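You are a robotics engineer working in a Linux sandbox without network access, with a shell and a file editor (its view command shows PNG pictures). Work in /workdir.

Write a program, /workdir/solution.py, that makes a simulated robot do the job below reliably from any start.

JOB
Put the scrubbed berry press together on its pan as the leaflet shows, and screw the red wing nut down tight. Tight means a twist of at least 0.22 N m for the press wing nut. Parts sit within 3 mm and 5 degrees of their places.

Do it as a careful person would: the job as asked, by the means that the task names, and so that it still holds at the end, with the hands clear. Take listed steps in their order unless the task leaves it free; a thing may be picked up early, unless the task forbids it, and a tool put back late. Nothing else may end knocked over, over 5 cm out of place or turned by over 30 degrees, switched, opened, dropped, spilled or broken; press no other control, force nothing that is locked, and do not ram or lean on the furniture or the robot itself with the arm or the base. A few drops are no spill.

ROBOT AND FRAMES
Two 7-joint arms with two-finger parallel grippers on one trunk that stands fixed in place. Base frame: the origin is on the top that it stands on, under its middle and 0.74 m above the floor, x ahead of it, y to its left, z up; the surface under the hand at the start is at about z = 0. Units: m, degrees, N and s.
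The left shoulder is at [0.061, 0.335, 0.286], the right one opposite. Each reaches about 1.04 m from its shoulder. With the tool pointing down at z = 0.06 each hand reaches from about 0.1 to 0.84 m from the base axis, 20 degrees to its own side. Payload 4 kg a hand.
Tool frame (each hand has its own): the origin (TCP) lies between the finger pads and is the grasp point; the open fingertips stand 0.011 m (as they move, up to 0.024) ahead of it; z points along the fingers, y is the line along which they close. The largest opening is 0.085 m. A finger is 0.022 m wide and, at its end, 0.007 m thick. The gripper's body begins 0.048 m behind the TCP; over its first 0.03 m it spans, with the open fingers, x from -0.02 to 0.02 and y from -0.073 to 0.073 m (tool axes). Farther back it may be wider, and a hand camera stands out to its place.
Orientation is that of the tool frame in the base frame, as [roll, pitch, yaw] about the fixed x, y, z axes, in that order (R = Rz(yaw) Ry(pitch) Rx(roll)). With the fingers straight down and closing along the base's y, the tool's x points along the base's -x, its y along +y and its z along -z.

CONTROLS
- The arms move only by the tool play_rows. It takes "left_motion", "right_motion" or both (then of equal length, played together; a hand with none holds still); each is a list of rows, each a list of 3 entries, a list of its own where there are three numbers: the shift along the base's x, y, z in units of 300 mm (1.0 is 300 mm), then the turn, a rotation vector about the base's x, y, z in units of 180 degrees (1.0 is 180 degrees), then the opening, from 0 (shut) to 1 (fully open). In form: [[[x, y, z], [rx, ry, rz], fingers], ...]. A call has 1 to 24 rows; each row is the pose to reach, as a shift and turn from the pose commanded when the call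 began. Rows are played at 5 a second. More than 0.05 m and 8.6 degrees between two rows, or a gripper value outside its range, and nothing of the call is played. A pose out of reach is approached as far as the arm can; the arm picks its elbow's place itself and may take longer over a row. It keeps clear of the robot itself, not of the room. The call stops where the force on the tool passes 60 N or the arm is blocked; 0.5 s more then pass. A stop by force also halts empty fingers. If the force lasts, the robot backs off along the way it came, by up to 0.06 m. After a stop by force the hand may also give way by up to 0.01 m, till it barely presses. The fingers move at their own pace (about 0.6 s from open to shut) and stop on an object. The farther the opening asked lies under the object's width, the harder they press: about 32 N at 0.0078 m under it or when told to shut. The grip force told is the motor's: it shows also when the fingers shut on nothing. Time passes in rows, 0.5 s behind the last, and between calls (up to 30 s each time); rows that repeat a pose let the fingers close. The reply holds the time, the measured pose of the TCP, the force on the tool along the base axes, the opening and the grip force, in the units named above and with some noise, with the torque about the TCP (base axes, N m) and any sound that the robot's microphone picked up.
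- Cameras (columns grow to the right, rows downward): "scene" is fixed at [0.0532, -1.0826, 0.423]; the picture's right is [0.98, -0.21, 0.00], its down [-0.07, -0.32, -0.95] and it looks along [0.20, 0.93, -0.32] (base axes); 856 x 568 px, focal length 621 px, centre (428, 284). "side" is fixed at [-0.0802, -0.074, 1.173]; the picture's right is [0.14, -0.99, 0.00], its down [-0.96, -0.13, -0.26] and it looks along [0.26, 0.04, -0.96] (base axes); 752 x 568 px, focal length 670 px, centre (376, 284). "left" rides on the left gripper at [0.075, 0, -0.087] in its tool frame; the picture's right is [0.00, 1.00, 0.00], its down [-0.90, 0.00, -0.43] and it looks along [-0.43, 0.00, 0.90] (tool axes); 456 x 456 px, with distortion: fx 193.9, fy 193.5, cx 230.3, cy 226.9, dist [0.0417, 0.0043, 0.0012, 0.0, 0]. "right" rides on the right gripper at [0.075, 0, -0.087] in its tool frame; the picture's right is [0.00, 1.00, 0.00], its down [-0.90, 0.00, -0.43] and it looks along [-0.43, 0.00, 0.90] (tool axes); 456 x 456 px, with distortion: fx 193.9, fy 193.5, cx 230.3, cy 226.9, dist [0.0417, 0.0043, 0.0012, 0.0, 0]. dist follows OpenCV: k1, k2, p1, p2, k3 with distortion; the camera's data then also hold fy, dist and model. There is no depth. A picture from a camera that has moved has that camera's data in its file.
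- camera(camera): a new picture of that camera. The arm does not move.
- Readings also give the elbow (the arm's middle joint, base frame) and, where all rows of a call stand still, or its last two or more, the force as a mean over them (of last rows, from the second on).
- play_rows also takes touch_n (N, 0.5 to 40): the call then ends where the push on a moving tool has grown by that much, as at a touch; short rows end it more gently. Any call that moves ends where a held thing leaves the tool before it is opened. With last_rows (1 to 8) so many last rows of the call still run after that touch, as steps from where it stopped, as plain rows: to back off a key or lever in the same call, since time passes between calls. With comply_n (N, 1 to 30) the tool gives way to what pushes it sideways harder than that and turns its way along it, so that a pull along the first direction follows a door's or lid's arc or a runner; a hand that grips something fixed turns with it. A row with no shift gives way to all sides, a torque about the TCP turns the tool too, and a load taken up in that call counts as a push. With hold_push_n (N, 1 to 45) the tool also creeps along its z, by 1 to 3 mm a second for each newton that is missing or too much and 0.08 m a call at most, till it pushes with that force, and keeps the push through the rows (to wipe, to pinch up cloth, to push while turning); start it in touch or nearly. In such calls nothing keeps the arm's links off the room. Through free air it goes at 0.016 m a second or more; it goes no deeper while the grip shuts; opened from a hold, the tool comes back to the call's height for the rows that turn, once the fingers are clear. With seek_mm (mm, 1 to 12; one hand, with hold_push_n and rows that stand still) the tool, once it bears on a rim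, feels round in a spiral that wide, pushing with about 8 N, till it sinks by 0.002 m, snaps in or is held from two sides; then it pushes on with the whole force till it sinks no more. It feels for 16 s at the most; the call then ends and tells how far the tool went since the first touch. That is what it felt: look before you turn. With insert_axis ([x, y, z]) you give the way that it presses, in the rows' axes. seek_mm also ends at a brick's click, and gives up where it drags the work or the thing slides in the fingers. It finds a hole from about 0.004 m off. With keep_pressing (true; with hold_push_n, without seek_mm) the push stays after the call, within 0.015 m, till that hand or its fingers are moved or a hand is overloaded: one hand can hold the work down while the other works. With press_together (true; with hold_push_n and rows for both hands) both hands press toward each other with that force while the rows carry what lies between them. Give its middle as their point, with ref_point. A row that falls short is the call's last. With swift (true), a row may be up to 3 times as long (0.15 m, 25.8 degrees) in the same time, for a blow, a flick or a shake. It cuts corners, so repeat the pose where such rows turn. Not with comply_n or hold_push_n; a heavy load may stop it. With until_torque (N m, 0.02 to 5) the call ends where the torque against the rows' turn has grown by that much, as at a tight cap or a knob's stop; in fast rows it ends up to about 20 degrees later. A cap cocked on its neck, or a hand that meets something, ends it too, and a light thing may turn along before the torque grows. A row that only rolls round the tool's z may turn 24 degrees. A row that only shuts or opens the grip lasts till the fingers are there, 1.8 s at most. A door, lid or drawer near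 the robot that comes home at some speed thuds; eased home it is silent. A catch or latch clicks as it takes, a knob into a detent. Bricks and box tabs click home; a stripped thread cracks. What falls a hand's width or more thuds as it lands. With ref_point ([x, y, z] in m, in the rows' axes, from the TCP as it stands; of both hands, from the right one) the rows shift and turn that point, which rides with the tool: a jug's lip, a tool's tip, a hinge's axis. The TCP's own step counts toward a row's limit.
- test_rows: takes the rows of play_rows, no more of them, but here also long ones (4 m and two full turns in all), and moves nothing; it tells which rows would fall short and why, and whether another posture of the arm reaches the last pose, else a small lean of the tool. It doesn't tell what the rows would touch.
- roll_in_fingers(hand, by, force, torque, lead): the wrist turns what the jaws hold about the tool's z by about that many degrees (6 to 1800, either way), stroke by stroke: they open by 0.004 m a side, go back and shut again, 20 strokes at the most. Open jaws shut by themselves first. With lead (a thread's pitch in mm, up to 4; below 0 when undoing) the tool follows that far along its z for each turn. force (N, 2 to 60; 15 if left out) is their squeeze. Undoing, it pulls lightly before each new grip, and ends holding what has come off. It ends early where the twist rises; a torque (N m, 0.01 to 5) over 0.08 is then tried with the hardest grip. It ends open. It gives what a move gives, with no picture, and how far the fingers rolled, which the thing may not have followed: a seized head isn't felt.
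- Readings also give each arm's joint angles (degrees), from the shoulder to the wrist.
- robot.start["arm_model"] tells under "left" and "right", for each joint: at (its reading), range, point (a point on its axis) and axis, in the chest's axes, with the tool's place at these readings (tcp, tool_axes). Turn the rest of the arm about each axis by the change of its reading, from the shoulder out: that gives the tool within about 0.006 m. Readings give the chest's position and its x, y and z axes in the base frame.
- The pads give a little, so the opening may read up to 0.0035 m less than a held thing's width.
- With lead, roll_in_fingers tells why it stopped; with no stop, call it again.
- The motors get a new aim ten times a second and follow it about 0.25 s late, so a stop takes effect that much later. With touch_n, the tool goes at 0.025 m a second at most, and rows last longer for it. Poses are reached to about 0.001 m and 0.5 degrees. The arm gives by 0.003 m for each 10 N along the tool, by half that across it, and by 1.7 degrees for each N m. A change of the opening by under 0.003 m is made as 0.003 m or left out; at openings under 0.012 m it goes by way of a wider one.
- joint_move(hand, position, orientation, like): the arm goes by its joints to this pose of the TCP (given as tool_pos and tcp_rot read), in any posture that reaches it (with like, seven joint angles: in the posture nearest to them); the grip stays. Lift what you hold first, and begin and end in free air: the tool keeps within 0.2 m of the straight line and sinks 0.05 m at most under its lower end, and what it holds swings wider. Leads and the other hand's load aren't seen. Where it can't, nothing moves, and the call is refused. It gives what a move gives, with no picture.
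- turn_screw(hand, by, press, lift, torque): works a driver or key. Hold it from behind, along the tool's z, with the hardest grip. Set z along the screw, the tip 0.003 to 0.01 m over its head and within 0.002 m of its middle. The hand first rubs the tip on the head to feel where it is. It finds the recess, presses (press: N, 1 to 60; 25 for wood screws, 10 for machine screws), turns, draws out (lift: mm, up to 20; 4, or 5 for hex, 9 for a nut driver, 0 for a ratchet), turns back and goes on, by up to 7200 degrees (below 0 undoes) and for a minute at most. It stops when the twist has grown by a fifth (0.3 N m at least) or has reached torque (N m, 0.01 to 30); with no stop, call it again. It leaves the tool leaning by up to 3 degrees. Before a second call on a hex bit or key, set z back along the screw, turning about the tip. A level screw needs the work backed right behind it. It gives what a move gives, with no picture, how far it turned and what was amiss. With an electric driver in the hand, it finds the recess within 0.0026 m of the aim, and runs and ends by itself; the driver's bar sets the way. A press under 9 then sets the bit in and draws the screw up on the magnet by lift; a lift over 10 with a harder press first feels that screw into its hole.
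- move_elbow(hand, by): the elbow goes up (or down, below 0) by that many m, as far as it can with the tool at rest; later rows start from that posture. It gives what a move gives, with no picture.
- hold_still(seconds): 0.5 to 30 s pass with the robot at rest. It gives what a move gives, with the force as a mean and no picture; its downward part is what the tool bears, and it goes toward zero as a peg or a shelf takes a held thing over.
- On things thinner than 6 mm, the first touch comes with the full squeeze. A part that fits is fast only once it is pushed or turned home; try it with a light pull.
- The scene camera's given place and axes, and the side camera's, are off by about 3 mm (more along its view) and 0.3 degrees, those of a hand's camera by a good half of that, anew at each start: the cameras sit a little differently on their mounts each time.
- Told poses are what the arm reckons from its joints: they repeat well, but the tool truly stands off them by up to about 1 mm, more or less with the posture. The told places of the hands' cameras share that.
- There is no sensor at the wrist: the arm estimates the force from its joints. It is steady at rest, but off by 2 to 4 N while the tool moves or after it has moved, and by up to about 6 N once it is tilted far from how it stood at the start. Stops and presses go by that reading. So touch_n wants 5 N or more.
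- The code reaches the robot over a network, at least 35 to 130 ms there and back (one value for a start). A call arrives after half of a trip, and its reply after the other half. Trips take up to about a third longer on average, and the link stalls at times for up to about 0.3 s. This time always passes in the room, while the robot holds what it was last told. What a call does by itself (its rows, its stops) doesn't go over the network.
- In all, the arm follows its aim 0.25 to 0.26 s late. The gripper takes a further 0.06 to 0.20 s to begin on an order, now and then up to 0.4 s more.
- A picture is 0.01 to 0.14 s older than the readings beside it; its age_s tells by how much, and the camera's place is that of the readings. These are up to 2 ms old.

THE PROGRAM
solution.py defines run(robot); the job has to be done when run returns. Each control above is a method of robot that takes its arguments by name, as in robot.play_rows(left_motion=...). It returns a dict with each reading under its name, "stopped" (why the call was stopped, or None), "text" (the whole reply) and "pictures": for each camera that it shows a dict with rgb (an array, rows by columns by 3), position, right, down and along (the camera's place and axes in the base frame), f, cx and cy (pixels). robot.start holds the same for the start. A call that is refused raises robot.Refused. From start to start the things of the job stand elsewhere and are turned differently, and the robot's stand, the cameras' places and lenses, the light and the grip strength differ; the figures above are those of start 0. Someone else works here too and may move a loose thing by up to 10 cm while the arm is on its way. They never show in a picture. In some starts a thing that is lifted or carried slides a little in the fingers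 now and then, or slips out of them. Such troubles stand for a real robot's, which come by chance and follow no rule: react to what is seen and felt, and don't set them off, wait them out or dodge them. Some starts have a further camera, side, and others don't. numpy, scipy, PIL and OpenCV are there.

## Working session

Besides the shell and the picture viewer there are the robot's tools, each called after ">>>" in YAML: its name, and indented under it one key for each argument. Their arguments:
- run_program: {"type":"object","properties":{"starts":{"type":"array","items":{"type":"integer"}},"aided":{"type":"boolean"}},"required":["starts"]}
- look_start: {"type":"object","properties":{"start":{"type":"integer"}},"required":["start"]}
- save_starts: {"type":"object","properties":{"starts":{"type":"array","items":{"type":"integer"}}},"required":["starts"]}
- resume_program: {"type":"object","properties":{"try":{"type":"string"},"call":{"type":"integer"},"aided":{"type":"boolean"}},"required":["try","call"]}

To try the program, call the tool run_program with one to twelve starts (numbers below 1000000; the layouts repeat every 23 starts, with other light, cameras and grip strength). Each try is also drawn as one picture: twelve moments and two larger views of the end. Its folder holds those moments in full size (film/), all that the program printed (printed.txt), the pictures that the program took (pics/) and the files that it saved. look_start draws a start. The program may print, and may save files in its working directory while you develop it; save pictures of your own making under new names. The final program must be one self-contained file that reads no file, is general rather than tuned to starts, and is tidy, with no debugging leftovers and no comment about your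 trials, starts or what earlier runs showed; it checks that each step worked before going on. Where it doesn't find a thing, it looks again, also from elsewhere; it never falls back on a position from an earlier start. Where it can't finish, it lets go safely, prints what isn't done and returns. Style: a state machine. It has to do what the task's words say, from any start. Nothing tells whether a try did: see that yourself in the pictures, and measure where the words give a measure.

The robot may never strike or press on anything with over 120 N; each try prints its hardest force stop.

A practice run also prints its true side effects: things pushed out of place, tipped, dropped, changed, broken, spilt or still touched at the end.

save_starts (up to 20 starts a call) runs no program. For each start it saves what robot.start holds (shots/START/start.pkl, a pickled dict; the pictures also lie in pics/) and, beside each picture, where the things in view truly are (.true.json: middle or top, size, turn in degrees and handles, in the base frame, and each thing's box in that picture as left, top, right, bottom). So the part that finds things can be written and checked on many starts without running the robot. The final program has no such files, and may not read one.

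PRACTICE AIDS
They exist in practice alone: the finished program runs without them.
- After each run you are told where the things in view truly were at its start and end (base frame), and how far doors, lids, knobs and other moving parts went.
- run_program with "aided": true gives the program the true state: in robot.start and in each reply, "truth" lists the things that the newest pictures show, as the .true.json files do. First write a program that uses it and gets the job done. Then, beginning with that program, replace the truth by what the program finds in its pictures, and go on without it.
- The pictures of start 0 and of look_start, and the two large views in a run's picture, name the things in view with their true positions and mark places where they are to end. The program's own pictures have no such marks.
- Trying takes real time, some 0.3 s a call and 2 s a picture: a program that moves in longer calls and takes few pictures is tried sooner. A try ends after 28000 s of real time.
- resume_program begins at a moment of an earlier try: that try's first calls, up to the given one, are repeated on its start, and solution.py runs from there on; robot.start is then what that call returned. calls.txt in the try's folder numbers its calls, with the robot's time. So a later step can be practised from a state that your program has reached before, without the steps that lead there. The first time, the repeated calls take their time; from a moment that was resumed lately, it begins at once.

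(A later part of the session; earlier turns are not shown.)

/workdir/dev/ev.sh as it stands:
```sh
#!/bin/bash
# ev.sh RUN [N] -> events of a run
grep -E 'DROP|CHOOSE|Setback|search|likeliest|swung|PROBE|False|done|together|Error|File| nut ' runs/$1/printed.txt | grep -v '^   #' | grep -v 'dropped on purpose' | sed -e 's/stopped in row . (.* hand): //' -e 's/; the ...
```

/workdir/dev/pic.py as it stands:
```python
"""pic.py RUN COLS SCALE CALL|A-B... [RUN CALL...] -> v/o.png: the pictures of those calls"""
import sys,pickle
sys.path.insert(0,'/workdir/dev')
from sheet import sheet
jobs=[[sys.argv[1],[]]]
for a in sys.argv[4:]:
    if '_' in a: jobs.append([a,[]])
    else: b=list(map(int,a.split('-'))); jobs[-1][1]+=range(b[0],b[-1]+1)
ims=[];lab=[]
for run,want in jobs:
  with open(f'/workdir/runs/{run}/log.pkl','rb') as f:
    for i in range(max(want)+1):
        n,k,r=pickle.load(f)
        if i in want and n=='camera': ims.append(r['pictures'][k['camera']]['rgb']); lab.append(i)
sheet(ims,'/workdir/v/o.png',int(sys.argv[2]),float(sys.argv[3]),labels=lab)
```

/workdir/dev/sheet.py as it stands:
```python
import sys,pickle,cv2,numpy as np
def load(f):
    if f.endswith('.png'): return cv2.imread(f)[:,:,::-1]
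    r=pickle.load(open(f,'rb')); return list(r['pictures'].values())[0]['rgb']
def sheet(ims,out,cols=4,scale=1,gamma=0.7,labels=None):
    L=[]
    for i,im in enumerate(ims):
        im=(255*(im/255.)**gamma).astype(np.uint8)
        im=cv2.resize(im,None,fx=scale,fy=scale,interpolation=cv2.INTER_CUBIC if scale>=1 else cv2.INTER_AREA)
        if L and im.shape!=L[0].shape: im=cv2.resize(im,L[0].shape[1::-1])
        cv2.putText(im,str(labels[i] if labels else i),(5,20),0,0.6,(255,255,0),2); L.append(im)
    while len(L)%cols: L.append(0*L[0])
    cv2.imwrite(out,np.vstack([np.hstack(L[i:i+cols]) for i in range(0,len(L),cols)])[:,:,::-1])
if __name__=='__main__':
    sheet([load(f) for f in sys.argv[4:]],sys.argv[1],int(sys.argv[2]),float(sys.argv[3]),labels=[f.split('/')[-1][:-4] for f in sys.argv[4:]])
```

>>> run_program:
  starts: [0,6,8,12,19,35]
  aided: true

```text
start 0: the program ran to its end; ended at 738 s after 353 calls; force stops 0; side effects: none; picture: runs/025_start0/film.png
truly, at the start (base frame, m): outlet strainer middle [0.116, -0.115, 0.018], turned -11.0 degrees; drain plate middle [0.23, -0.389, 0.01], turned -20.0 degrees; wooden press plate middle [0.192, -0.564, 0.015], turned 39.0 degrees; spacer block middle [0.468, -0.235, 0.011], turned -9.0 degrees; spacer block middle [0.437, -0.318, 0.011], turned -116.0 degrees; spacer block middle [0.349, -0.556, 0.011], turned -2.0 degrees; thrust collar middle [0.143, -0.203, 0.005], turned 23.0 degrees; oak stave middle [0.197, 0.141, 0.054], turned -98.0 degrees; oak stave middle [0.243, 0.135, 0.054], turned -98.0 degrees; oak stave middle [0.288, 0.128, 0.054], turned -98.0 degrees; oak stave middle [0.334, 0.122, 0.054], turned -98.0 degrees; oak stave middle [0.188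, 0.076, 0.054], turned -98.0 degrees; oak stave middle [0.234, 0.069, 0.054], turned -98.0 degrees; oak stave middle [0.279, 0.063, 0.054], turned -98.0 degrees; oak stave middle [0.325, 0.057, 0.054], turned -98.0 degrees; basket hoop middle [0.286, 0.307, 0.022], turned -79.0 degrees
truly, at the end (base frame, m): outlet strainer middle [0.116, -0.115, 0.018], turned -11.0 degrees; drain plate middle [0.23, -0.389, 0.01], turned -20.0 degrees; wooden press plate middle [0.192, -0.564, 0.015], turned 39.0 degrees; spacer block middle [0.468, -0.235, 0.011], turned -9.0 degrees; spacer block middle [0.437, -0.318, 0.011], turned -116.0 degrees; spacer block middle [0.348, -0.566, 0.011], turned -1.0 degrees; thrust collar middle [0.143, -0.203, 0.005], turned 23.0 degrees; oak stave middle [0.197, 0.141, 0.054], turned -98.0 degrees; oak stave middle [0.243, 0.135, 0.054], turned -98.0 degrees; oak stave middle [0.288, 0.128, 0.054], turned -98.0 degrees; oak stave middle [0.334, 0.122, 0.054], turned -98.0 degrees; oak stave middle [0.188, 0.076, 0.054], turned -98.0 degrees; oak stave middle [0.234, 0.069, 0.054], turned -98.0 degrees; oak stave middle [0.279, 0.063, 0.054], turned -98.0 degrees; oak stave middle [0.325, 0.057, 0.054], turned -98.0 degrees; basket hoop middle [0.286, 0.307, 0.022], turned -79.0 degrees

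start 6: the program ran to its end; ended at 372 s after 184 calls; force stops 0; side effects: none; picture: runs/025_start6/film.png
truly, at the start (base frame, m): outlet strainer middle [0.043, -0.17, 0.018], turned 40.0 degrees; drain plate middle [0.276, -0.125, 0.01], turned -162.0 degrees; wooden press plate middle [0.224, -0.327, 0.015], turned 99.0 degrees; spacer block middle [0.07, 0.077, 0.011], turned -79.0 degrees; spacer block middle [0.333, -0.341, 0.011], turned 44.0 degrees; spacer block middle [0.441, -0.108, 0.011], turned -7.0 degrees; thrust collar middle [0.411, -0.269, 0.005], turned 8.0 degrees; oak stave middle [0.17, 0.283, 0.054], turned -84.0 degrees; oak stave middle [0.216, 0.288, 0.054], turned -84.0 degrees; oak stave middle [0.262, 0.293, 0.054], turned -84.0 degrees; oak stave middle [0.308, 0.298, 0.054], turned -84.0 degrees; oak stave middle [0.178, 0.217, 0.054], turned -84.0 degrees; oak stave middle [0.223, 0.222, 0.054], turned -84.0 degrees; oak stave middle [0.269, 0.227, 0.054], turned -84.0 degrees; oak stave middle [0.315, 0.232, 0.054], turned -84.0 degrees; basket hoop middle [0.334, 0.444, 0.022], turned 57.0 degrees
truly, at the end (base frame, m): outlet strainer middle [0.043, -0.17, 0.018], turned 40.0 degrees; drain plate middle [0.276, -0.125, 0.01], turned -162.0 degrees; wooden press plate middle [0.224, -0.327, 0.015], turned 99.0 degrees; spacer block middle [0.07, 0.077, 0.011], turned -79.0 degrees; spacer block middle [0.333, -0.341, 0.011], turned 44.0 degrees; spacer block middle [0.441, -0.108, 0.011], turned -7.0 degrees; thrust collar middle [0.411, -0.269, 0.005], turned 8.0 degrees; oak stave middle [0.17, 0.283, 0.054], turned -84.0 degrees; oak stave middle [0.216, 0.288, 0.054], turned -84.0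 degrees; oak stave middle [0.262, 0.293, 0.054], turned -84.0 degrees; oak stave middle [0.308, 0.298, 0.054], turned -84.0 degrees; oak stave middle [0.178, 0.217, 0.054], turned -84.0 degrees; oak stave middle [0.223, 0.222, 0.054], turned -84.0 degrees; oak stave middle [0.269, 0.227, 0.054], turned -84.0 degrees; oak stave middle [0.315, 0.232, 0.054], turned -84.0 degrees; basket hoop middle [0.334, 0.444, 0.022], turned 57.0 degrees

start 8: the program ran to its end; ended at 383 s after 194 calls; force stops 0; side effects: none; picture: runs/025_start8/film.png
truly, at the start (base frame, m): outlet strainer middle [0.201, -0.152, 0.018], turned 162.0 degrees; drain plate middle [0.162, -0.048, 0.01], turned 39.0 degrees; wooden press plate middle [0.352, -0.438, 0.015], turned 174.0 degrees; spacer block middle [0.47, -0.109, 0.011], turned 51.0 degrees; spacer block middle [0.521, -0.234, 0.011], turned 150.0 degrees; spacer block middle [0.428, 0.069, 0.011], turned 55.0 degrees; thrust collar middle [0.409, -0.286, 0.005], turned 8.0 degrees; oak stave middle [0.135, 0.254, 0.054], turned -89.0 degrees; oak stave middle [0.181, 0.255, 0.054], turned -89.0 degrees; oak stave middle [0.227, 0.256, 0.054], turned -89.0 degrees; oak stave middle [0.273, 0.257, 0.054], turned -89.0 degrees; oak stave middle [0.136, 0.188, 0.054], turned -89.0 degrees; oak stave middle [0.182, 0.189, 0.054], turned -89.0 degrees; oak stave middle [0.228, 0.19, 0.054], turned -89.0 degrees; oak stave middle [0.274, 0.191, 0.054], turned -89.0 degrees; basket hoop middle [0.434, 0.348, 0.022], turned -116.0 degrees
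truly, at the end (base frame, m): outlet strainer middle [0.201, -0.152, 0.018], turned 162.0 degrees; drain plate middle [0.162, -0.048, 0.01], turned 39.0 degrees; wooden press plate middle [0.352, -0.438, 0.015], turned 174.0 degrees; spacer block middle [0.47, -0.109, 0.011], turned 51.0 degrees; spacer block middle [0.52, -0.232, 0.011], turned 149.0 degrees; spacer block middle [0.428, 0.069, 0.011], turned 55.0 degrees; thrust collar middle [0.409, -0.286, 0.005], turned 8.0 degrees; oak stave middle [0.135, 0.254, 0.054], turned -89.0 degrees; oak stave middle [0.181, 0.255, 0.054], turned -89.0 degrees; oak stave middle [0.227, 0.256, 0.054], turned -89.0 degrees; oak stave middle [0.273, 0.257, 0.054], turned -89.0 degrees; oak stave middle [0.136, 0.188, 0.054], turned -89.0 degrees; oak stave middle [0.182, 0.189, 0.054], turned -89.0 degrees; oak stave middle [0.228, 0.19, 0.054], turned -89.0 degrees; oak stave middle [0.274, 0.191, 0.054], turned -89.0 degrees; basket hoop middle [0.434, 0.348, 0.022], turned -116.0 degrees

start 12: the program ran to its end; ended at 607 s after 293 calls; force stops 0; side effects: none; picture: runs/025_start12/film.png
truly, at the start (base frame, m): outlet strainer middle [0.17, -0.156, 0.018], turned -106.0 degrees; drain plate middle [0.341, -0.305, 0.01], turned 123.0 degrees; wooden press plate middle [0.245, -0.466, 0.015], turned 77.0 degrees; spacer block middle [0.441, -0.115, 0.011], turned 179.0 degrees; spacer block middle [0.1, -0.043, 0.011], turned 57.0 degrees; spacer block middle [0.219, -0.307, 0.011], turned -22.0 degrees; thrust collar middle [0.521, -0.474, 0.005], turned 132.0 degrees; oak stave middle [0.263, 0.222, 0.054], turned -117.0 degrees; oak stave middle [0.304, 0.201, 0.054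], turned -117.0 degrees; oak stave middle [0.345, 0.18, 0.054], turned -117.0 degrees; oak stave middle [0.386, 0.16, 0.054], turned -117.0 degrees; oak stave middle [0.233, 0.163, 0.054], turned -117.0 degrees; oak stave middle [0.274, 0.142, 0.054], turned -117.0 degrees; oak stave middle [0.315, 0.121, 0.054], turned -117.0 degrees; oak stave middle [0.356, 0.101, 0.054], turned -117.0 degrees; basket hoop middle [0.271, 0.424, 0.022], turned 56.0 degrees
truly, at the end (base frame, m): outlet strainer middle [0.17, -0.156, 0.018], turned -106.0 degrees; drain plate middle [0.341, -0.305, 0.01], turned 123.0 degrees; wooden press plate middle [0.245, -0.466, 0.015], turned 77.0 degrees; spacer block middle [0.441, -0.115, 0.011], turned 179.0 degrees; spacer block middle [0.1, -0.043, 0.011], turned 57.0 degrees; spacer block middle [0.219, -0.307, 0.011], turned -22.0 degrees; thrust collar middle [0.521, -0.474, 0.005], turned 132.0 degrees; oak stave middle [0.263, 0.222, 0.054], turned -117.0 degrees; oak stave middle [0.304, 0.201, 0.054], turned -117.0 degrees; oak stave middle [0.345, 0.18, 0.054], turned -117.0 degrees; oak stave middle [0.386, 0.16, 0.054], turned -117.0 degrees; oak stave middle [0.233, 0.163, 0.054], turned -117.0 degrees; oak stave middle [0.274, 0.142, 0.054], turned -117.0 degrees; oak stave middle [0.315, 0.121, 0.054], turned -117.0 degrees; oak stave middle [0.356, 0.101, 0.054], turned -117.0 degrees; basket hoop middle [0.271, 0.424, 0.022], turned 56.0 degrees

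start 19: the program ran to its end; ended at 585 s after 309 calls; force stops 0; side effects: none; picture: runs/025_start19/film.png
truly, at the start (base frame, m): outlet strainer middle [0.198, 0.075, 0.018], turned -39.0 degrees; drain plate middle [0.089, -0.121, 0.01], turned 27.0 degrees; wooden press plate middle [0.227, -0.278, 0.015], turned -161.0 degrees; spacer block middle [0.626, -0.143, 0.011], turned 163.0 degrees; spacer block middle [0.493, 0.006, 0.011], turned 169.0 degrees; spacer block middle [0.128, 0.168, 0.011], turned 176.0 degrees; thrust collar middle [0.41, -0.187, 0.005], turned -94.0 degrees; oak stave middle [0.189, 0.444, 0.054], turned -91.0 degrees; oak stave middle [0.235, 0.443, 0.054], turned -91.0 degrees; oak stave middle [0.281, 0.442, 0.054], turned -91.0 degrees; oak stave middle [0.327, 0.441, 0.054], turned -91.0 degrees; oak stave middle [0.188, 0.378, 0.054], turned -91.0 degrees; oak stave middle [0.234, 0.377, 0.054], turned -91.0 degrees; oak stave middle [0.28, 0.376, 0.054], turned -91.0 degrees; oak stave middle [0.326, 0.375, 0.054], turned -91.0 degrees; basket hoop middle [0.274, 0.598, 0.022], turned -79.0 degrees
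truly, at the end (base frame, m): outlet strainer middle [0.198, 0.075, 0.018], turned -39.0 degrees; drain plate middle [0.089, -0.121, 0.01], turned 27.0 degrees; wooden press plate middle [0.227, -0.278, 0.015], turned -161.0 degrees; spacer block middle [0.626, -0.143, 0.011], turned 163.0 degrees; spacer block middle [0.493, 0.006, 0.011], turned 169.0 degrees; spacer block middle [0.128, 0.168, 0.011], turned 176.0 degrees; thrust collar middle [0.41, -0.187, 0.005], turned -94.0 degrees; oak stave middle [0.189, 0.444, 0.054], turned -91.0 degrees; oak stave middle [0.235, 0.443, 0.054], turned -91.0 degrees; oak stave middle [0.281, 0.442, 0.054], turned -91.0 degrees; oak stave middle [0.327, 0.441, 0.054], turned -91.0 degrees; oak stave middle [0.188, 0.378, 0.054], turned -91.0 degrees; oak stave middle [0.234, 0.377, 0.054], turned -91.0 degrees; oak stave middle [0.28, 0.376, 0.054], turned -91.0 degrees; oak stave middle [0.326, 0.375, 0.054], turned -91.0 degrees; basket hoop middle [0.274, 0.598, 0.022], turned -79.0 degrees

start 35: the program ran to its end; ended at 404 s after 191 calls; force stops 0; side effects: none; picture: runs/025_start35/film.png
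truly, at the start (base frame, m): outlet strainer middle [0.17, -0.156, 0.018], turned -106.0 degrees; drain plate middle [0.341, -0.305, 0.01], turned 123.0 degrees; wooden press plate middle [0.245, -0.466, 0.015], turned 77.0 degrees; spacer block middle [0.441, -0.115, 0.011], turned 179.0 degrees; spacer block middle [0.1, -0.043, 0.011], turned 57.0 degrees; spacer block middle [0.219, -0.307, 0.011], turned -22.0 degrees; thrust collar middle [0.521, -0.474, 0.005], turned 132.0 degrees; oak stave middle [0.263, 0.222, 0.054], turned -117.0 degrees; oak stave middle [0.304, 0.201, 0.054], turned -117.0 degrees; oak stave middle [0.345, 0.18, 0.054], turned -117.0 degrees; oak stave middle [0.386, 0.16, 0.054], turned -117.0 degrees; oak stave middle [0.233, 0.163, 0.054], turned -117.0 degrees; oak stave middle [0.274, 0.142, 0.054], turned -117.0 degrees; oak stave middle [0.315, 0.121, 0.054], turned -117.0 degrees; oak stave middle [0.356, 0.101, 0.054], turned -117.0 degrees; basket hoop middle [0.271, 0.424, 0.022], turned 56.0 degrees
truly, at the end (base frame, m): outlet strainer middle [0.17, -0.156, 0.018], turned -106.0 degrees; drain plate middle [0.341, -0.305, 0.01], turned 123.0 degrees; wooden press plate middle [0.245, -0.466, 0.015], turned 77.0 degrees; spacer block middle [0.441, -0.115, 0.011], turned 179.0 degrees; spacer block middle [0.1, -0.043, 0.011], turned 57.0 degrees; spacer block middle [0.219, -0.307, 0.011], turned -22.0 degrees; thrust collar middle [0.521, -0.474, 0.005], turned 132.0 degrees; oak stave middle [0.263, 0.222, 0.054], turned -117.0 degrees; oak stave middle [0.304, 0.201, 0.054], turned -117.0 degrees; oak stave middle [0.345, 0.18, 0.054], turned -117.0 degrees; oak stave middle [0.386, 0.16, 0.054], turned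 -117.0 degrees; oak stave middle [0.233, 0.163, 0.054], turned -117.0 degrees; oak stave middle [0.274, 0.142, 0.054], turned -117.0 degrees; oak stave middle [0.315, 0.121, 0.054], turned -117.0 degrees; oak stave middle [0.356, 0.101, 0.054], turned -117.0 degrees; basket hoop middle [0.271, 0.424, 0.022], turned 56.0 degrees
```

```bash
cd /workdir; for s in 0 6 8 12 19 35; do echo "== $s"; dev/ev.sh 025_start$s 60 | grep -v "likeliest\|found wing\|sight wing nut True"; done
```

```text
== 0
@37 CHOOSE wing nut 16 right grip 0 course 0.0 tilt 0 to tilt 0 cost 0.7 [498.4, -397.6]
@47 DROP 0.04 24
@58 search wing nut [496.7, -407.3, 15.5] tilt 0
@58 CHOOSE wing nut 16 right grip 0 course 0.0 tilt 0 to tilt 0 cost 0.6 [496.7, -407.3]
@68 DROP 0.03 25
@79 search wing nut [509.6, -397.0, 15.7] tilt 0
@79 CHOOSE wing nut 16 right grip 0 course 0.0 tilt 0 to tilt 0 cost 0.6 [509.6, -397.0]
@89 DROP 0.03 -37
@100 search wing nut [508.5, -385.2, 15.5] tilt 90
@100 CHOOSE wing nut ASIDE right grip 11 course 0.0 tilt 90 to tilt 30 cost 0.6 [509.3, -401.0]
@107 sight wing nut False [-0.0, 126.0] [0.0, 0.0]
Setback in approach: the wing nut is not where it was
@117 search wing nut [503.7, -446.3, 15.5] tilt 90
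@117 CHOOSE wing nut ASIDE right grip 13 course 0.0 tilt 90 to tilt 30 cost 0.8 [504.4, -462.0]
Setback in carry: the held thing left the tool
Setback in search: the wing nut was not found
Setback in search: the wing nut was not found
Setback in search: the wing nut was not found
Setback in search: the wing nut was not found
== 6
@38 CHOOSE wing nut 16 right grip 0 course 0.0 tilt 0 to tilt 0 cost 0.7 [490.1, -230.9]
@48 DROP 0.04 -34
@59 search wing nut [521.3, -224.8, 15.5] tilt 90
@59 CHOOSE wing nut ASIDE right grip 15 course 0.0 tilt 90 to tilt 30 cost 0.6 [506.1, -229.0]
@72 swung [-0.5, -0.0, -0.2, 0.0, 0.7, -0.0] sup 0.66 tilt 29.8
@76 swung [-0.2, -0.0, -0.4, -0.0, -0.7, 0.0] sup 0.69 tilt 29.8
@78 release wing nut off [0.0, 0.1, 0.2]
@82 sight wing nut False [0.01, 142.0] [0.0, 0.0]
@92 search wing nut [568.0, -378.2, 15.7] tilt 0
@92 CHOOSE wing nut 16 right grip 0 course 0.0 tilt 0 to tilt 0 cost 0.6 [568.0, -378.2]
@102 DROP 0.03 -38
@113 search wing nut [568.8, -378.3, 15.7] tilt 0
@113 CHOOSE wing nut 16 right grip 0 course 0.0 tilt 0 to tilt 0 cost 0.5 [568.9, -378.3]
@118 sight wing nut False [0.0, 162.0] [0.0, 0.0]
Setback in approach: the wing nut is not where it was
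@128 search wing nut [478.5, -401.4, 15.7] tilt 0
@128 CHOOSE wing nut 16 right grip 0 course 0.0 tilt 0 to tilt 0 cost 0.7 [478.5, -401.4]
@139 DROP 0.06 -23
@150 search wing nut [549.8, -329.5, 15.7] tilt 0
@150 CHOOSE wing nut 16 right grip 0 course 0.0 tilt 0 to tilt 0 cost 0.6 [549.8, -329.5]
@160 DROP 0.06 38
@172 search wing nut [570.3, -314.3, 15.7] tilt 0
@172 CHOOSE wing nut 16 right grip 0 course 0.0 tilt 0 to tilt 0 cost 0.6 [570.3, -314.3]
== 8
@37 CHOOSE wing nut ASIDE right grip 5 course 0.0 tilt 0 to tilt 0 cost 1.4 [363.2, -169.6]
@61 release wing nut off [-0.2, -0.1, -0.2]
@66 CHOOSE wing nut 16 right grip 0 course 0.0 tilt 0 to tilt 0 cost 0.5 [580.0, -426.7]
@76 DROP 0.03 -37
@87 search wing nut [578.4, -333.2, 15.7] tilt 0
@87 CHOOSE wing nut 16 right grip 0 course 0.0 tilt 0 to tilt 0 cost 0.7 [578.4, -333.2]
@97 DROP 0.03 -29
@108 search wing nut [583.7, -346.9, 15.7] tilt 0
@108 CHOOSE wing nut 16 right grip 0 course 0.0 tilt 0 to tilt 0 cost 0.6 [583.7, -346.9]
@118 DROP 0.06 -27
@129 search wing nut [570.6, -272.9, 15.5] tilt 90
@129 CHOOSE wing nut ASIDE right grip 11 course 0.0 tilt 90 to tilt 30 cost 0.7 [577.5, -287.0]
@143 swung [0.7, 0.0, -0.2, -0.0, -0.7, -0.0] sup 0.8 tilt 30.2
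@146 swung [0.2, 0.0, -0.0, -0.0, 0.4, 0.0] sup 0.8 tilt 30.0
@148 release wing nut off [-0.1, 0.2, -0.6]
@152 sight wing nut False [0.02, 135.0] [0.0, 0.0]
@162 search wing nut [566.3, -439.7, 15.7] tilt 0
@162 CHOOSE wing nut 16 right grip 0 course 0.0 tilt 0 to tilt 0 cost 0.6 [566.3, -439.7]
@172 DROP 0.06 -31
@183 search wing nut [606.1, -402.8, 15.7] tilt 0
@183 CHOOSE wing nut 16 right grip 0 course 0.0 tilt 0 to tilt 0 cost 0.5 [606.1, -402.8]
The press is put together and its wing nut is tight.
== 12
@37 CHOOSE wing nut 16 right grip 0 course 0.0 tilt 0 to tilt 0 cost 0.6 [507.6, -334.1]
@47 DROP 0.06 35
@59 search wing nut [431.9, -245.0, 15.5] tilt 90
@59 CHOOSE wing nut ASIDE right grip 14 course 0.0 tilt 90 to tilt 30 cost 0.6 [420.6, -234.0]
@64 sight wing nut False [-0.03, 128.0] [0.0, 0.0]
Setback in approach: the wing nut is not where it was
@74 search wing nut [444.9, -307.1, 15.5] tilt 90
@74 CHOOSE wing nut ASIDE right grip 10 course 0.0 tilt 90 to tilt 30 cost 0.6 [434.5, -295.2]
@88 swung [0.5, -0.0, -0.5, -0.0, 0.5, -0.0] sup 0.79 tilt 30.1
@91 swung [0.5, 0.0, -0.6, 0.0, 0.0, -0.0] sup 0.81 tilt 29.9
@95 release wing nut off [0.0, -0.1, 0.2]
@99 sight wing nut False [-0.01, 136.0] [0.0, 0.0]
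@110 search wing nut [580.3, -165.0, 15.7] tilt 0
@110 CHOOSE wing nut 16 right grip 0 course 0.0 tilt 0 to tilt 0 cost 0.5 [580.3, -165.0]
@120 DROP 0.03 21
@131 search wing nut [580.3, -179.4, 15.5] tilt 90
@131 CHOOSE wing nut ASIDE right grip 10 course 0.0 tilt 90 to tilt 30 cost 0.6 [580.4, -163.6]
@146 swung [1.1, -0.0, -0.4, -0.0, -0.1, -0.0] sup 0.79 tilt 30.2
@150 swung [0.1, 0.0, -0.1, -0.0, 0.1, -0.0] sup 0.78 tilt 30.0
@154 release wing nut off [-0.2, 0.0, 0.3]
@158 sight wing nut False [0.02, 137.0] [0.0, 0.0]
@169 search wing nut [459.8, -242.6, 15.7] tilt 0
@169 CHOOSE wing nut 16 right grip 0 course 0.0 tilt 0 to tilt 0 cost 0.6 [459.8, -242.6]
@179 DROP 0.03 -22
@190 search wing nut [460.2, -270.2, 15.5] tilt 90
== 19
@38 CHOOSE wing nut ASIDE right grip 1 course 0.0 tilt 0 to tilt 0 cost 1.2 [369.7, 11.7]
@60 release wing nut off [-0.2, -0.3, 0.2]
@65 CHOOSE wing nut 16 right grip 0 course 0.0 tilt 0 to tilt 0 cost 0.6 [539.8, -265.8]
@76 DROP 0.03 -37
@87 search wing nut [543.9, -262.6, 15.5] tilt 90
@87 CHOOSE wing nut ASIDE right grip 11 course 0.0 tilt 90 to tilt 30 cost 0.5 [532.6, -273.6]
@102 swung [-0.5, -0.0, 0.1, -0.0, 0.1, 0.0] sup 0.75 tilt 30.2
@105 swung [-0.3, -0.0, -0.6, 0.0, 0.6, -0.0] sup 0.75 tilt 29.9
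@110 release wing nut off [0.3, 0.8, -1.4]
@114 sight wing nut False [0.03, 133.0] [0.0, 0.0]
@124 search wing nut [390.8, -76.5, 15.7] tilt 0
@124 CHOOSE wing nut 16 left grip 0 course 0.0 tilt 0 to tilt 0 cost 0.7 [390.8, -76.5]
@137 DROP 0.04 37
@148 search wing nut [402.9, -89.0, 15.5] tilt 90
@148 CHOOSE wing nut ASIDE left grip 11 course 0.0 tilt 90 to tilt 30 cost 0.6 [392.0, -77.5]
@161 swung [0.4, 0.0, -0.6, 0.0, -0.2, -0.0] sup 0.73 tilt 29.9
@165 swung [-0.5, -0.0, 0.3, 0.0, 0.7, 0.0] sup 0.77 tilt 29.9
@169 release wing nut off [0.9, -0.8, -1.0]
@173 sight wing nut False [0.04, 135.0] [0.0, 0.0]
@186 search wing nut [520.6, -265.7, 15.7] tilt 0
@186 CHOOSE wing nut 16 right grip 0 course 0.0 tilt 0 to tilt 0 cost 0.6 [520.6, -265.7]
@196 DROP 0.06 -18
@207 search wing nut [491.9, -265.1, 15.5] tilt 90
@207 CHOOSE wing nut ASIDE right grip 15 course 0.0 tilt 90 to tilt 30 cost 0.5 [507.6, -263.9]
== 35
@38 CHOOSE wing nut 16 right grip 0 course 0.0 tilt 0 to tilt 0 cost 0.6 [507.7, -335.4]
@48 DROP 0.04 -17
@59 search wing nut [489.6, -311.6, 15.5] tilt 90
@59 CHOOSE wing nut ASIDE right grip 10 course 0.0 tilt 90 to tilt 30 cost 0.7 [500.2, -323.2]
@72 swung [-0.1, 0.0, -0.4, -0.0, 0.7, 0.0] sup 0.75 tilt 30.1
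@76 swung [0.1, -0.0, -0.4, 0.0, -0.4, -0.0] sup 0.81 tilt 29.9
@80 release wing nut off [0.4, 0.6, -0.9]
@84 sight wing nut False [0.03, 133.0] [0.0, 0.0]
@95 search wing nut [579.1, -160.7, 15.7] tilt 0
@95 CHOOSE wing nut 16 right grip 0 course 0.0 tilt 0 to tilt 0 cost 0.5 [579.1, -160.7]
@105 DROP 0.03 -18
@116 search wing nut [577.7, -238.2, 15.7] tilt 0
@116 CHOOSE wing nut 16 right grip 0 course 0.0 tilt 0 to tilt 0 cost 0.6 [577.7, -238.2]
@126 DROP 0.06 -39
@137 search wing nut [595.1, -187.0, 15.5] tilt 90
@137 CHOOSE wing nut ASIDE right grip 10 course 0.0 tilt 90 to tilt 30 cost 0.5 [597.6, -171.5]
Setback in carry: stopped (right hand): the held thing left the tool
@160 search wing nut [562.6, -213.8, 15.7] tilt 0
@160 CHOOSE wing nut 16 right grip 0 course 0.0 tilt 0 to tilt 0 cost 0.5 [562.6, -213.8]
Setback in grasp: the held thing left the tool
@180 search wing nut [565.2, -216.9, 15.7] tilt 0
@180 CHOOSE wing nut 16 right grip 0 course 0.0 tilt 0 to tilt 0 cost 0.5 [565.2, -216.9]
```

```bash
cd /workdir; awk '/^@117 CHOOSE/,0' runs/025_start0/printed.txt | cut -c1-260 | head -50; grep -v '^   #' runs/025_start0/printed.txt | grep -v '^$' | tail -30 | cut -c1-200
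```

```text
@117 CHOOSE wing nut ASIDE right grip 13 course 0.0 tilt 90 to tilt 30 cost 0.8 [504.4, -462.0] cpu 69
   #118 259.4s(428) joint r 0 {'like': [-78, 31, -88, 100, 36, 61, -14]} [0.4973, -0.4476, 0.3099] [-179.9, -20.0, 2.3] F [0.9, -1.5, 0.2] T [0.1, 0.04, 0.14] w 0.0851 0.1 q [-78, 29, -86, 100, 34, 60, -12]   
   #119 261.2s(430) play_ r 6  [0.4968, -0.447, 0.1351] [-179.8, -20.0, 2.2] F [0.6, -1.6, 1.4] T [0.19, 0.0, 0.22] w 0.0851 0.0 q [-62, 37, -60, 118, 56, 32, -31]   
   #120 camera {'camera': 'right'} 
@120 sight wing nut True [0.76, 128.0] [-0.3, -0.3]
   #121 263.9s(433) play_ r 10 {'touch_n': 7.0} [0.4972, -0.4473, 0.0934] [-179.8, -19.9, 2.7] F [-0.6, -2.5, 0.2] T [0.31, -0.2, 0.28] w 0.0499 0.1 q [-55, 39, -50, 121, 65, 24, -38]   
   #122 camera {'camera': 'right'} 
@122 sight wing nut True [0.77, 131.0] [-0.1, 0.0]
   #123 266.8s(436) play_ r 11 {'touch_n': 7.0} [0.4961, -0.447, 0.0478] [-179.8, -19.9, 2.7] F [-0.5, -1.7, 0.9] T [0.19, -0.08, 0.28] w 0.0499 0.2 q [-47, 41, -37, 123, 81, 16, -54]   
   #124 camera {'camera': 'right'} 
@124 sight wing nut True [0.8, 128.0] [0.1, 0.1]
   #125 268.0s(438) play_ r 2  [0.4981, -0.4479, 0.0482] [-179.9, -19.9, 2.7] F [-1.8, -1.6, 0.9] T [0.26, -0.17, 0.27] w 0.0499 0.1 q [-47, 42, -37, 123, 80, 16, -54]   
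   #126 269.6s(441) play_ r 3  [0.4975, -0.4481, 0.0483] [179.7, -20.1, 2.4] F [-2.6, 0.1, 0.5] T [0.06, -0.35, 0.16] w 0.0301 31.7 q [-46, 41, -36, 123, 82, 15, -56]   
   #127 270.9s(444) play_ r 4  [0.4972, -0.4483, 0.0884] [179.7, -20.1, 2.4] F [-1.4, -1.7, -3.7] T [0.17, -0.33, 0.2] w 0.0301 31.9 q [-53, 38, -47, 122, 66, 22, -41]   
   #128 272.7s(448) play_ r 6  [0.4972, -0.4473, 0.311] [179.7, -20.1, 2.4] F [0.0, -1.3, -2.9] T [0.2, -0.07, 0.12] w 0.0301 32.1 q [-78, 28, -84, 100, 32, 59, -11]   
   #129 275.9s(455) joint r 0 {'like': [-75, 60, -58, 62, -14, 88, 21]} [0.5337, -0.5601, 0.3095] [-118.4, -9.8, -17.5] F [0.5, -2.8, 0.1] T [-0.23, 0.21, 0.12] w 0.0301 31.6 q [-74, 59, -56, 62, -15, 88, 22]   
   #130 277.8s(458) play_ r 8  [0.5342, -0.5602, 0.071] [-118.1, -9.8, -17.5] F [-0.6, -3.3, 1.6] T [-0.05, 0.33, 0.16] w 0.0 24.8 q [-73, 79, -49, 67, -8, 73, 38] stopped in row 8 (right hand): the held thing left the tool; the commanded pose is now the measu
Setback in carry: stopped in row 8 (right hand): the held thing left the tool; the commanded pose is now the measured one
   #131 279.3s(460) play_ r 3  [0.5342, -0.5601, 0.0712] [-118.2, -9.8, -17.5] F [-1.5, -3.4, 1.9] T [-0.2, 0.19, -0.06] w 0.0381 0.1 q [-73, 79, -49, 67, -8, 73, 38]   
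   #132 283.3s(464) play_ r 17  [0.5339, -0.56, 0.3102] [-118.3, -9.9, -17.5] F [-0.9, -3.5, -0.2] T [0.26, -0.06, 0.13] w 0.0381 0.1 q [-74, 59, -56, 62, -16, 89, 22]   
   #133 287.2s(468) joint r 0 {'like': [-75, 29, -50, 91, 13, 70, 85]} [0.4108, -0.5803, 0.251] [-179.9, -9.9, 59.9] F [-2.2, 0.2, 0.5] T [-0.06, -0.41, 0.07] w 0.0381 0.1 q [-74, 29, -49, 91, 12, 70, 85]   
   #134 288.8s(470) play_ r 3  [0.4109, -0.5804, 0.2508] [-179.9, -9.9, 59.9] F [-2.2, 0.3, 0.5] T [-0.06, -0.41, 0.08] w 0.0851 0.0 q [-74, 29, -49, 91, 12, 70, 85]   
   #135 camera {'camera': 'right'} 
   #136 294.9s(476) joint r 0 {'like': [-66, 31, -50, 89, 28, 63, -19]} [0.4814, -0.6093, 0.2511] [180.0, -9.8, -29.8] F [-1.3, -0.6, 1.0] T [0.01, -0.25, 0.07] w 0.0851 0.1 q [-64, 30, -47, 88, 25, 62, -17]   
   #137 camera {'camera': 'right'} 
   #138 296.8s(479) joint r 0 {'like': [-45, 39, -50, 76, 35, 70, -36]} [0.5899, -0.5178, 0.2514] [180.0, -9.8, -29.8] F [-1.0, -0.7, 0.5] T [0.13, -0.29, 0.06] w 0.0851 0.1 q [-46, 39, -51, 76, 36, 71, -36]   
   #139 camera {'camera': 'right'} 
   #140 298.7s(481) joint r 0 {'like': [-44, 23, -50, 99, 26, 60, -45]} [0.4987, -0.4091, 0.2514] [179.7, -10.0, -29.8] F [1.1, -0.3, 2.0] T [0.03, 0.14, 0.24] w 0.0851 0.0 q [-42, 22, -47, 99, 25, 60, -43]   
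   #141 camera {'camera': 'right'} 
@141 found wing nut []
@141 found wing nut []
@141 likeliest [(0.01, 642, 30)]
   #142 308.5s(495) joint r 0 {'like': [-54, -13, -50, 111, -4, 86, -144]} [0.2533, -0.3108, 0.3211] [-179.9, -9.9, -149.7] F [0.5, -0.6, 0.8] T [0.07, -0.2, 0.15] w 0.0851 0.1 q [-54, -13, -50, 111, -4, 86, -143]   
   #143 camera {'camera': 'right'} 
   #144 314.6s(501) joint r 0 {'like': [-41, 1, -50, 104, 8, 67, -41]} [0.4021, -0.3091, 0.321] [179.9, -9.7, -29.9] F [-0.8, -2.3, 1.0] T [0.14, -0.21, 0.3] w 0.0851 0.1 q [-36, 1, -46, 104, 8, 68, -41]   
   #145 camera {'camera': 'right'} 
   #146 316.9s(504) joint r 0 {'like': [-57, 18, -50, 91, 22, 73, -56]} [0.4542, -0.5072, 0.321] [179.8, -10.0, -60.0] F [-0.2, -2.1, 0.2] T [0.4, -0.26, 0.26] w 0.0851 0.0 q [-54, 17, -46, 90, 21, 72, -55]   
   #147 camera {'camera': 'right'} 
   #148 320.6s(509) joint r 0 {'like': [-76, 6, -50, 101, 15, 76, -97]} [0.3118, -0.5394, 0.3214] [-179.9, -9.8, -119.9] F [0.6, -2.0, 1.5] T [0.31, 0.08, -0.04] w 0.0851 0.0 q [-70, 5, -43, 101, 13, 76, -95]   
   #149 camera {'camera': 'right'} 
   #150 323.2s(511) joint r 0 {'like': [-35, -13, -21, 78, 7, 65, -95]} [0.4735, -0.4401, 0.6208] [-131.0, -6.7, -110.8] F [-1.6, -2.3, -0.7] T [0.11, -0.12, 0.36] w 0.0851 0.0 q [-35, -12, -21, 78, 7, 66, -96]   
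   #151 325.4s(514) joint r 0 {'like': [0, -30, 0, 55, 0, 55, -95]} [0.2875, -0.3289, 0.9884] [-80.0, 5.3, -89.2] F [-0.3, -4.2, 3.4] T [-0.32, 0.67, 0.66] w 0.0851 0.1 q [-2, -30, 0, 55, -3, 55, -94]   
   #152 327.8s(516) joint l 0 {'like': [38, -10, 0, 74, 3, 70, -126]} [0.4099, 0.0754, 0.6242] [138.4, 22.7, 79.4] F [-0.2, -0.6, -0.7] T [0.08, 0.01, 0.02] w 0.0851 0.0 q [36, -10, -1, 74, 2, 70, -125]   
   #153 330.3s(518) joint l 0 {'like': [76, 10, 0, 94, 7, 84, -138]} [0.1738, 0.0098, 0.3231] [179.8, -9.9, 59.8] F [0.8, -0.6, 1.5] T [0.02, 0.35, -0.23] w 0.0851 0.1 q [73, 10, -4, 94, 8, 84, -138]   
   #154 camera {'camera': 'left'} 
   #155 333.0s(522) joint l 0 {'like': [77, 16, 23, 89, 0, 81, -100]} [0.2819, 0.0024, 0.3095] [-177.0, -6.5, 45.9] F [0.6, 1.2, 0.7] T [-0.22, 0.21, -0.04] w 0.0851 0.0 q [75, 16, 21, 88, 0, 81, -101]   
   #156 335.7s(524) joint l 0 {'like': [81, 22, 50, 84, -8, 77, -63]} [0.4026, 0.0298, 0.3233] [-179.8, -9.9, 30.3] F [0.3, -1.4, 0.3] T [0.13, 0.18, 0.02] w 0.0851 0.1 q [79, 22, 47, 83, -7, 78, -64]   
   #157 camera {'camera': 'left'} 
   #158 337.7s(527) joint l 0 {'like': [63, 6, 50, 100, 3, 69, -44]} [0.4324, 0.2509, 0.3235] [-179.9, -9.8, 30.3] F [0.2, -0.6, 0.6] T [-0.02, 0.13, -0.1] w 0.0851 0.2 q [61, 6, 48, 100, 3, 69, -44]   
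   #159 camera {'camera': 'left'} 
@212 found wing nut []
@212 found wing nut []
@212 likeliest [(0.01, 637, 30)]
@233 found wing nut []
Setback in search: the wing nut was not found
@244 found wing nut []
@244 found wing nut []
@244 likeliest [(0.0, 630, 30)]
@265 found wing nut []
Setback in search: the wing nut was not found
@276 found wing nut []
@276 found wing nut []
@276 likeliest [(0.0, 637, 30)]
Setback in search: the wing nut was not found
@285 found wing nut []
@285 found wing nut []
@285 likeliest [(0.0, 641, 30)]
@306 found wing nut []
Setback in search: the wing nut was not found
@317 found wing nut []
@317 found wing nut []
@317 likeliest [(0.01, 635, 30)]
@338 found wing nut []
Setback in search: the wing nut was not found
@349 found wing nut []
@349 found wing nut []
@349 likeliest [(0.01, 638, 30)]
Setback in search: the wing nut was not found
Not done. Not in place: 1 x wing nut.
cpu 125.497685223
```

View /workdir/runs/025_start0/film.png

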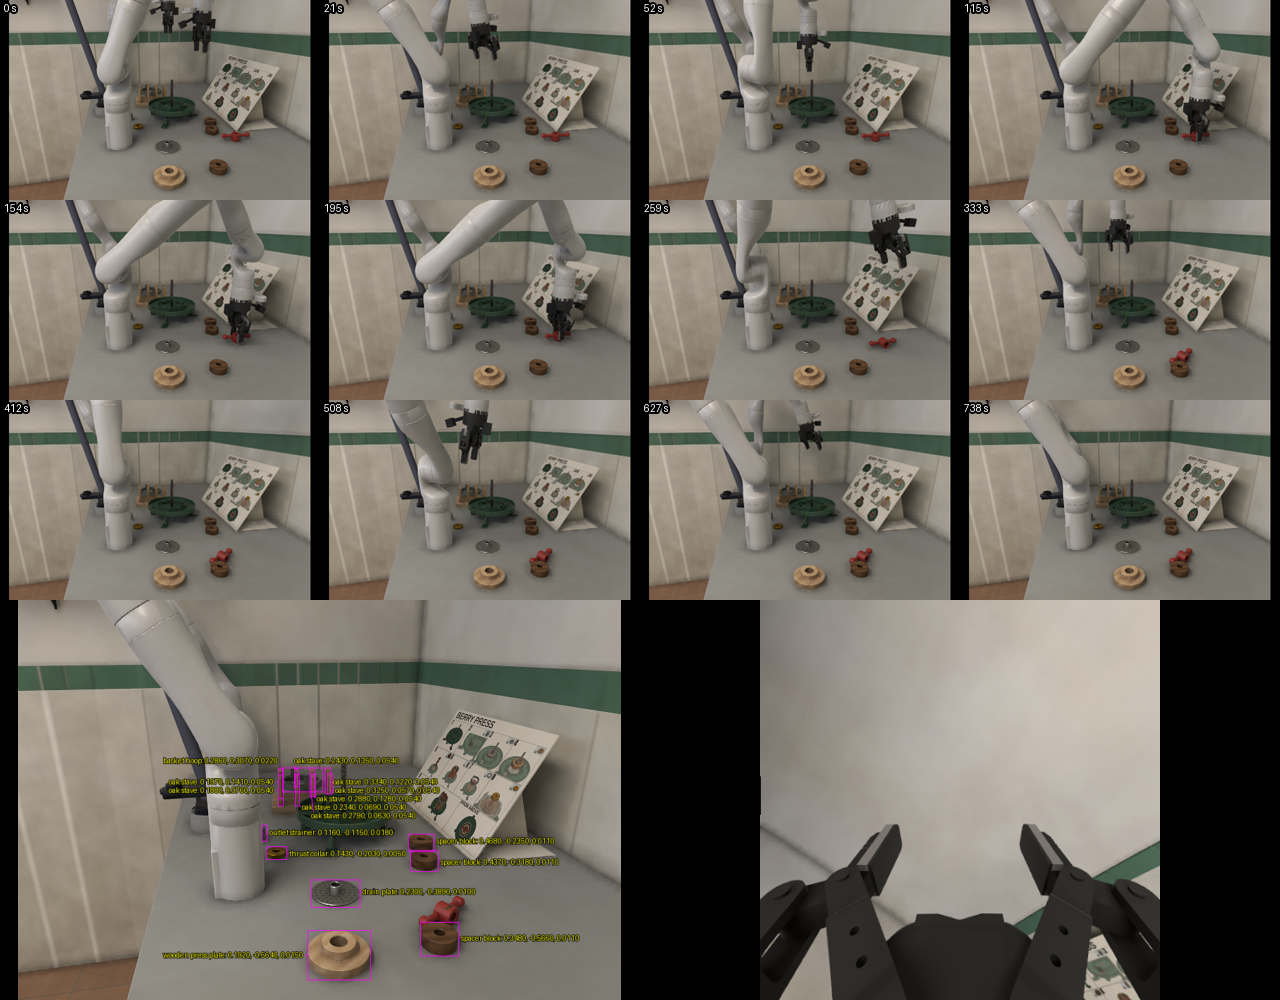

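```bash
cd /workdir; python3 dev/pic.py 025_start0 3 1 135 137 141 147 149 143 2>&1 | tail -2
```

```text
(no output)
```

View /workdir/v/o.png

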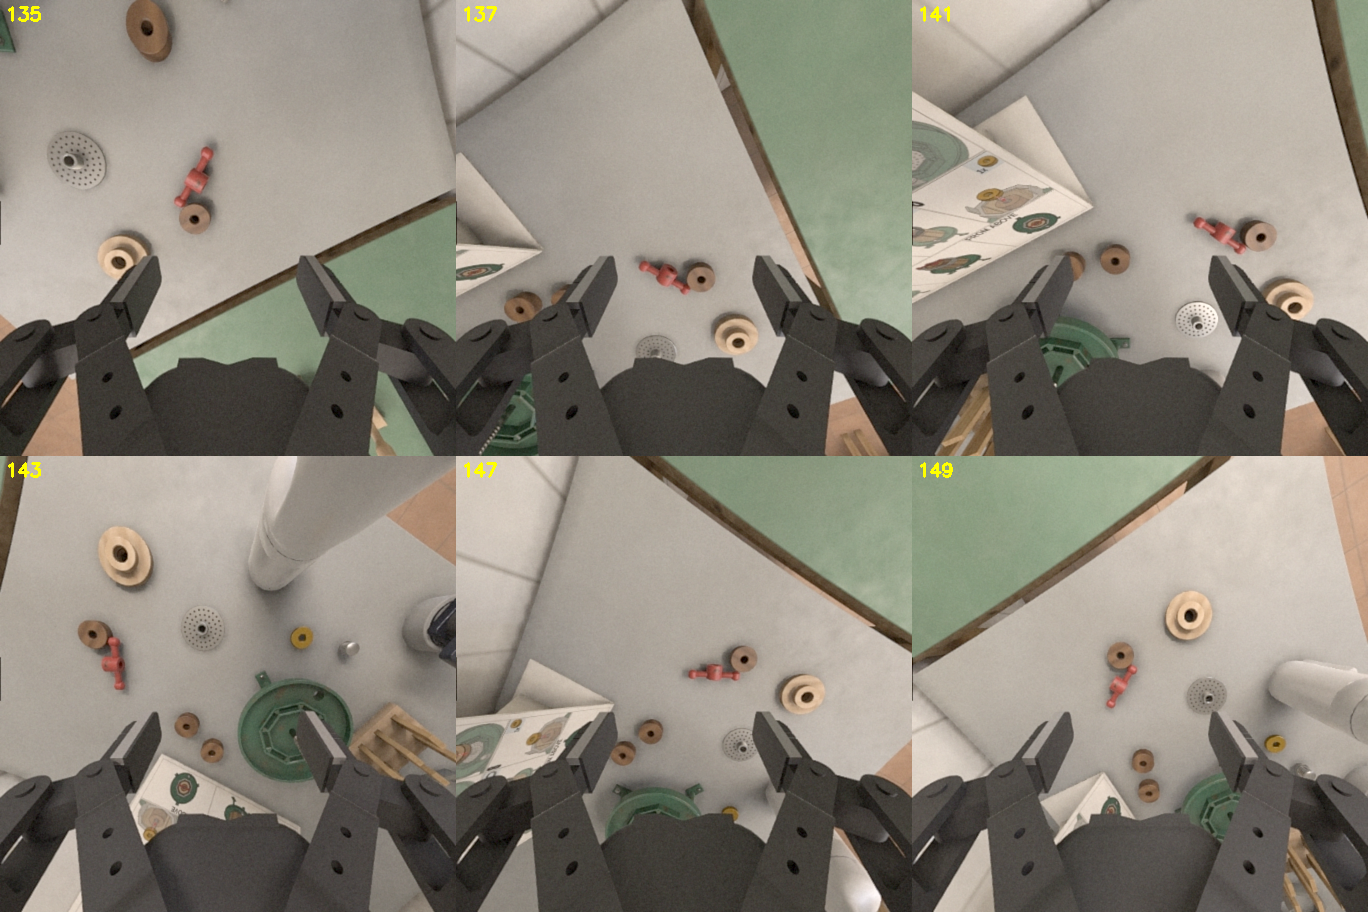

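```bash
cd /workdir/dev; cat fake.py; cat t48.py
```

```text
"""A kinematic stand-in for dry runs of the planning code."""
from common import *
class Fake:
    class Refused(Exception): pass
    def __init__(s,start):
        s.start=start; s.v=dict(start); s.k={h:Kinematics(start,h) for h in('left','right')}; s.n=0
    def setq(s,h,q):
        T=s.k[h].pose(q); s.v[h+'_joint angles']=np.degrees(q).tolist(); s.v[h+'_tool_pos']=T[:3,3].tolist(); s.v[h+'_tcp_rot']=Rotation.from_matrix(T[:3,:3]).as_euler('xyz',degrees=True).tolist()
    def joint_move(s,hand,position,orientation,like):
        s.n+=1; s.setq(hand,np.radians(like)); print('  jm',hand,np.round(like),np.round(position,3)); return dict(s.v)
    def camera(s,camera): return {'pictures':{camera:s.start['pictures'][camera]}}
def snaps(run):
    out=[]
    with open(f'/workdir/runs/{run}/snap.pkl','rb') as f:
        while True:
            try: s=pickle.load(f)
            except (EOFError,pickle.UnpicklingError): return out
            if s: out.append(s)
_R={}
def recs(run):
    if run not in _R: _R.clear(); _R[run]=records('/workdir/runs/'+run)
    return _R[run]
def restore(run,n,what=None):
    """the job as it was at the last snapshot up to call n"""
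    s=[s for s in snaps(run) if s['n']<=n and what in(None,s['what'])][-1]; f=Fake(recs(run)[0][2]); j=Job(f)
    for a,q,(m,c),o in zip(j.arms,s['q'],s['lens'],s['opening']): f.setq(a.hand,q); a.lens.mount,a.lens.cast=m,c; f.v[a.hand+'_gripper_width']=o
    j.readings.values.update(f.v)
    j.world=w=World(j.arms,Body(PAN,s['pan'])); j.pans={a:Body(PAN,p) for a,p in zip(j.arms,s['pans'])}
    if s['leaf'] is not None: w.furniture[-1]=Body(LEAFLET,s['leaf'])
    j.rack=Body(RACK,s['rack']); j.parts=[Part(KINDS[k].shape,p,KINDS[k],None if i is None else SEATS[i]) for k,p,i,_ in s['parts']]
    w.things=[j.rack]+[p for p,x in zip(j.parts,s['parts']) if x[3]]; j.active=None if s['active'] is None else j.arms[s['active']]; j.setbacks=s['setbacks']; t=s['task']
    if t:
        p=j.parts[t['part']]; seat=next((x for x in SEATS if np.allclose(x.pose,t['seat']) and x.kind is p.kind),None) or Seat(p.kind,t['seat'],0)
        j.task=Task(p,seat,j.arms[t['arm']],Grip(*t['grip']),Way(t['end'],t['course'],t['hold'] is None,0,t['top']),t['foot'],t['hold'])
    j.snap=s; j.run_name=run
    return j
def views_of(j,a,b):
    R=recs(j.run_name); V=[]; last=R[0][2]
    for i,(n,kw,r) in enumerate(R[:b+1]):
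        if isinstance(r,dict) and 'left_tool_pos' in r: last=r
        if n=='camera' and i>=a:
            h=kw['camera']; arm=j.arms[h=='right']; v=View(r['pictures'][h],arm.lens,toolpose(last,h),min(.085,last[h+'_gripper_width'])); v.n=i; v.truth=r.get('truth') or []; V.append(v)
    return V
def staves_only():
    Job.open_seats=property(lambda s:[seat for seat in SEATS[6:14] if not any(p.seat is seat for p in s.parts)])
from plan_all import *
for run,a,b in (('023_start19',597,603),('023_start35',559,565),('023_start0',584,590)):
    j=restore(run,a,'search'); V=views_of(j,a,b); p=j.task.part; others=j.world.occluders(p); t0=time.time()
    L=candidates(NUT,V,j.task.foot,.16,others,1,True); S=candidates(NUT,V,j.task.foot,.16,others,1)
    print(run,len(L),len(S),round(time.time()-t0,1),[support(b,V,others) for b in L+S])
    b=likeliest(NUT,L+S,V,others); p.pose=b.pose; j.world.things+=[p]*(p not in j.world.things); line=f'{p.middle} {p.leaning} '
    for k in range(4):
        if p.seat: break
        line+=step(j)
    print(line)
```

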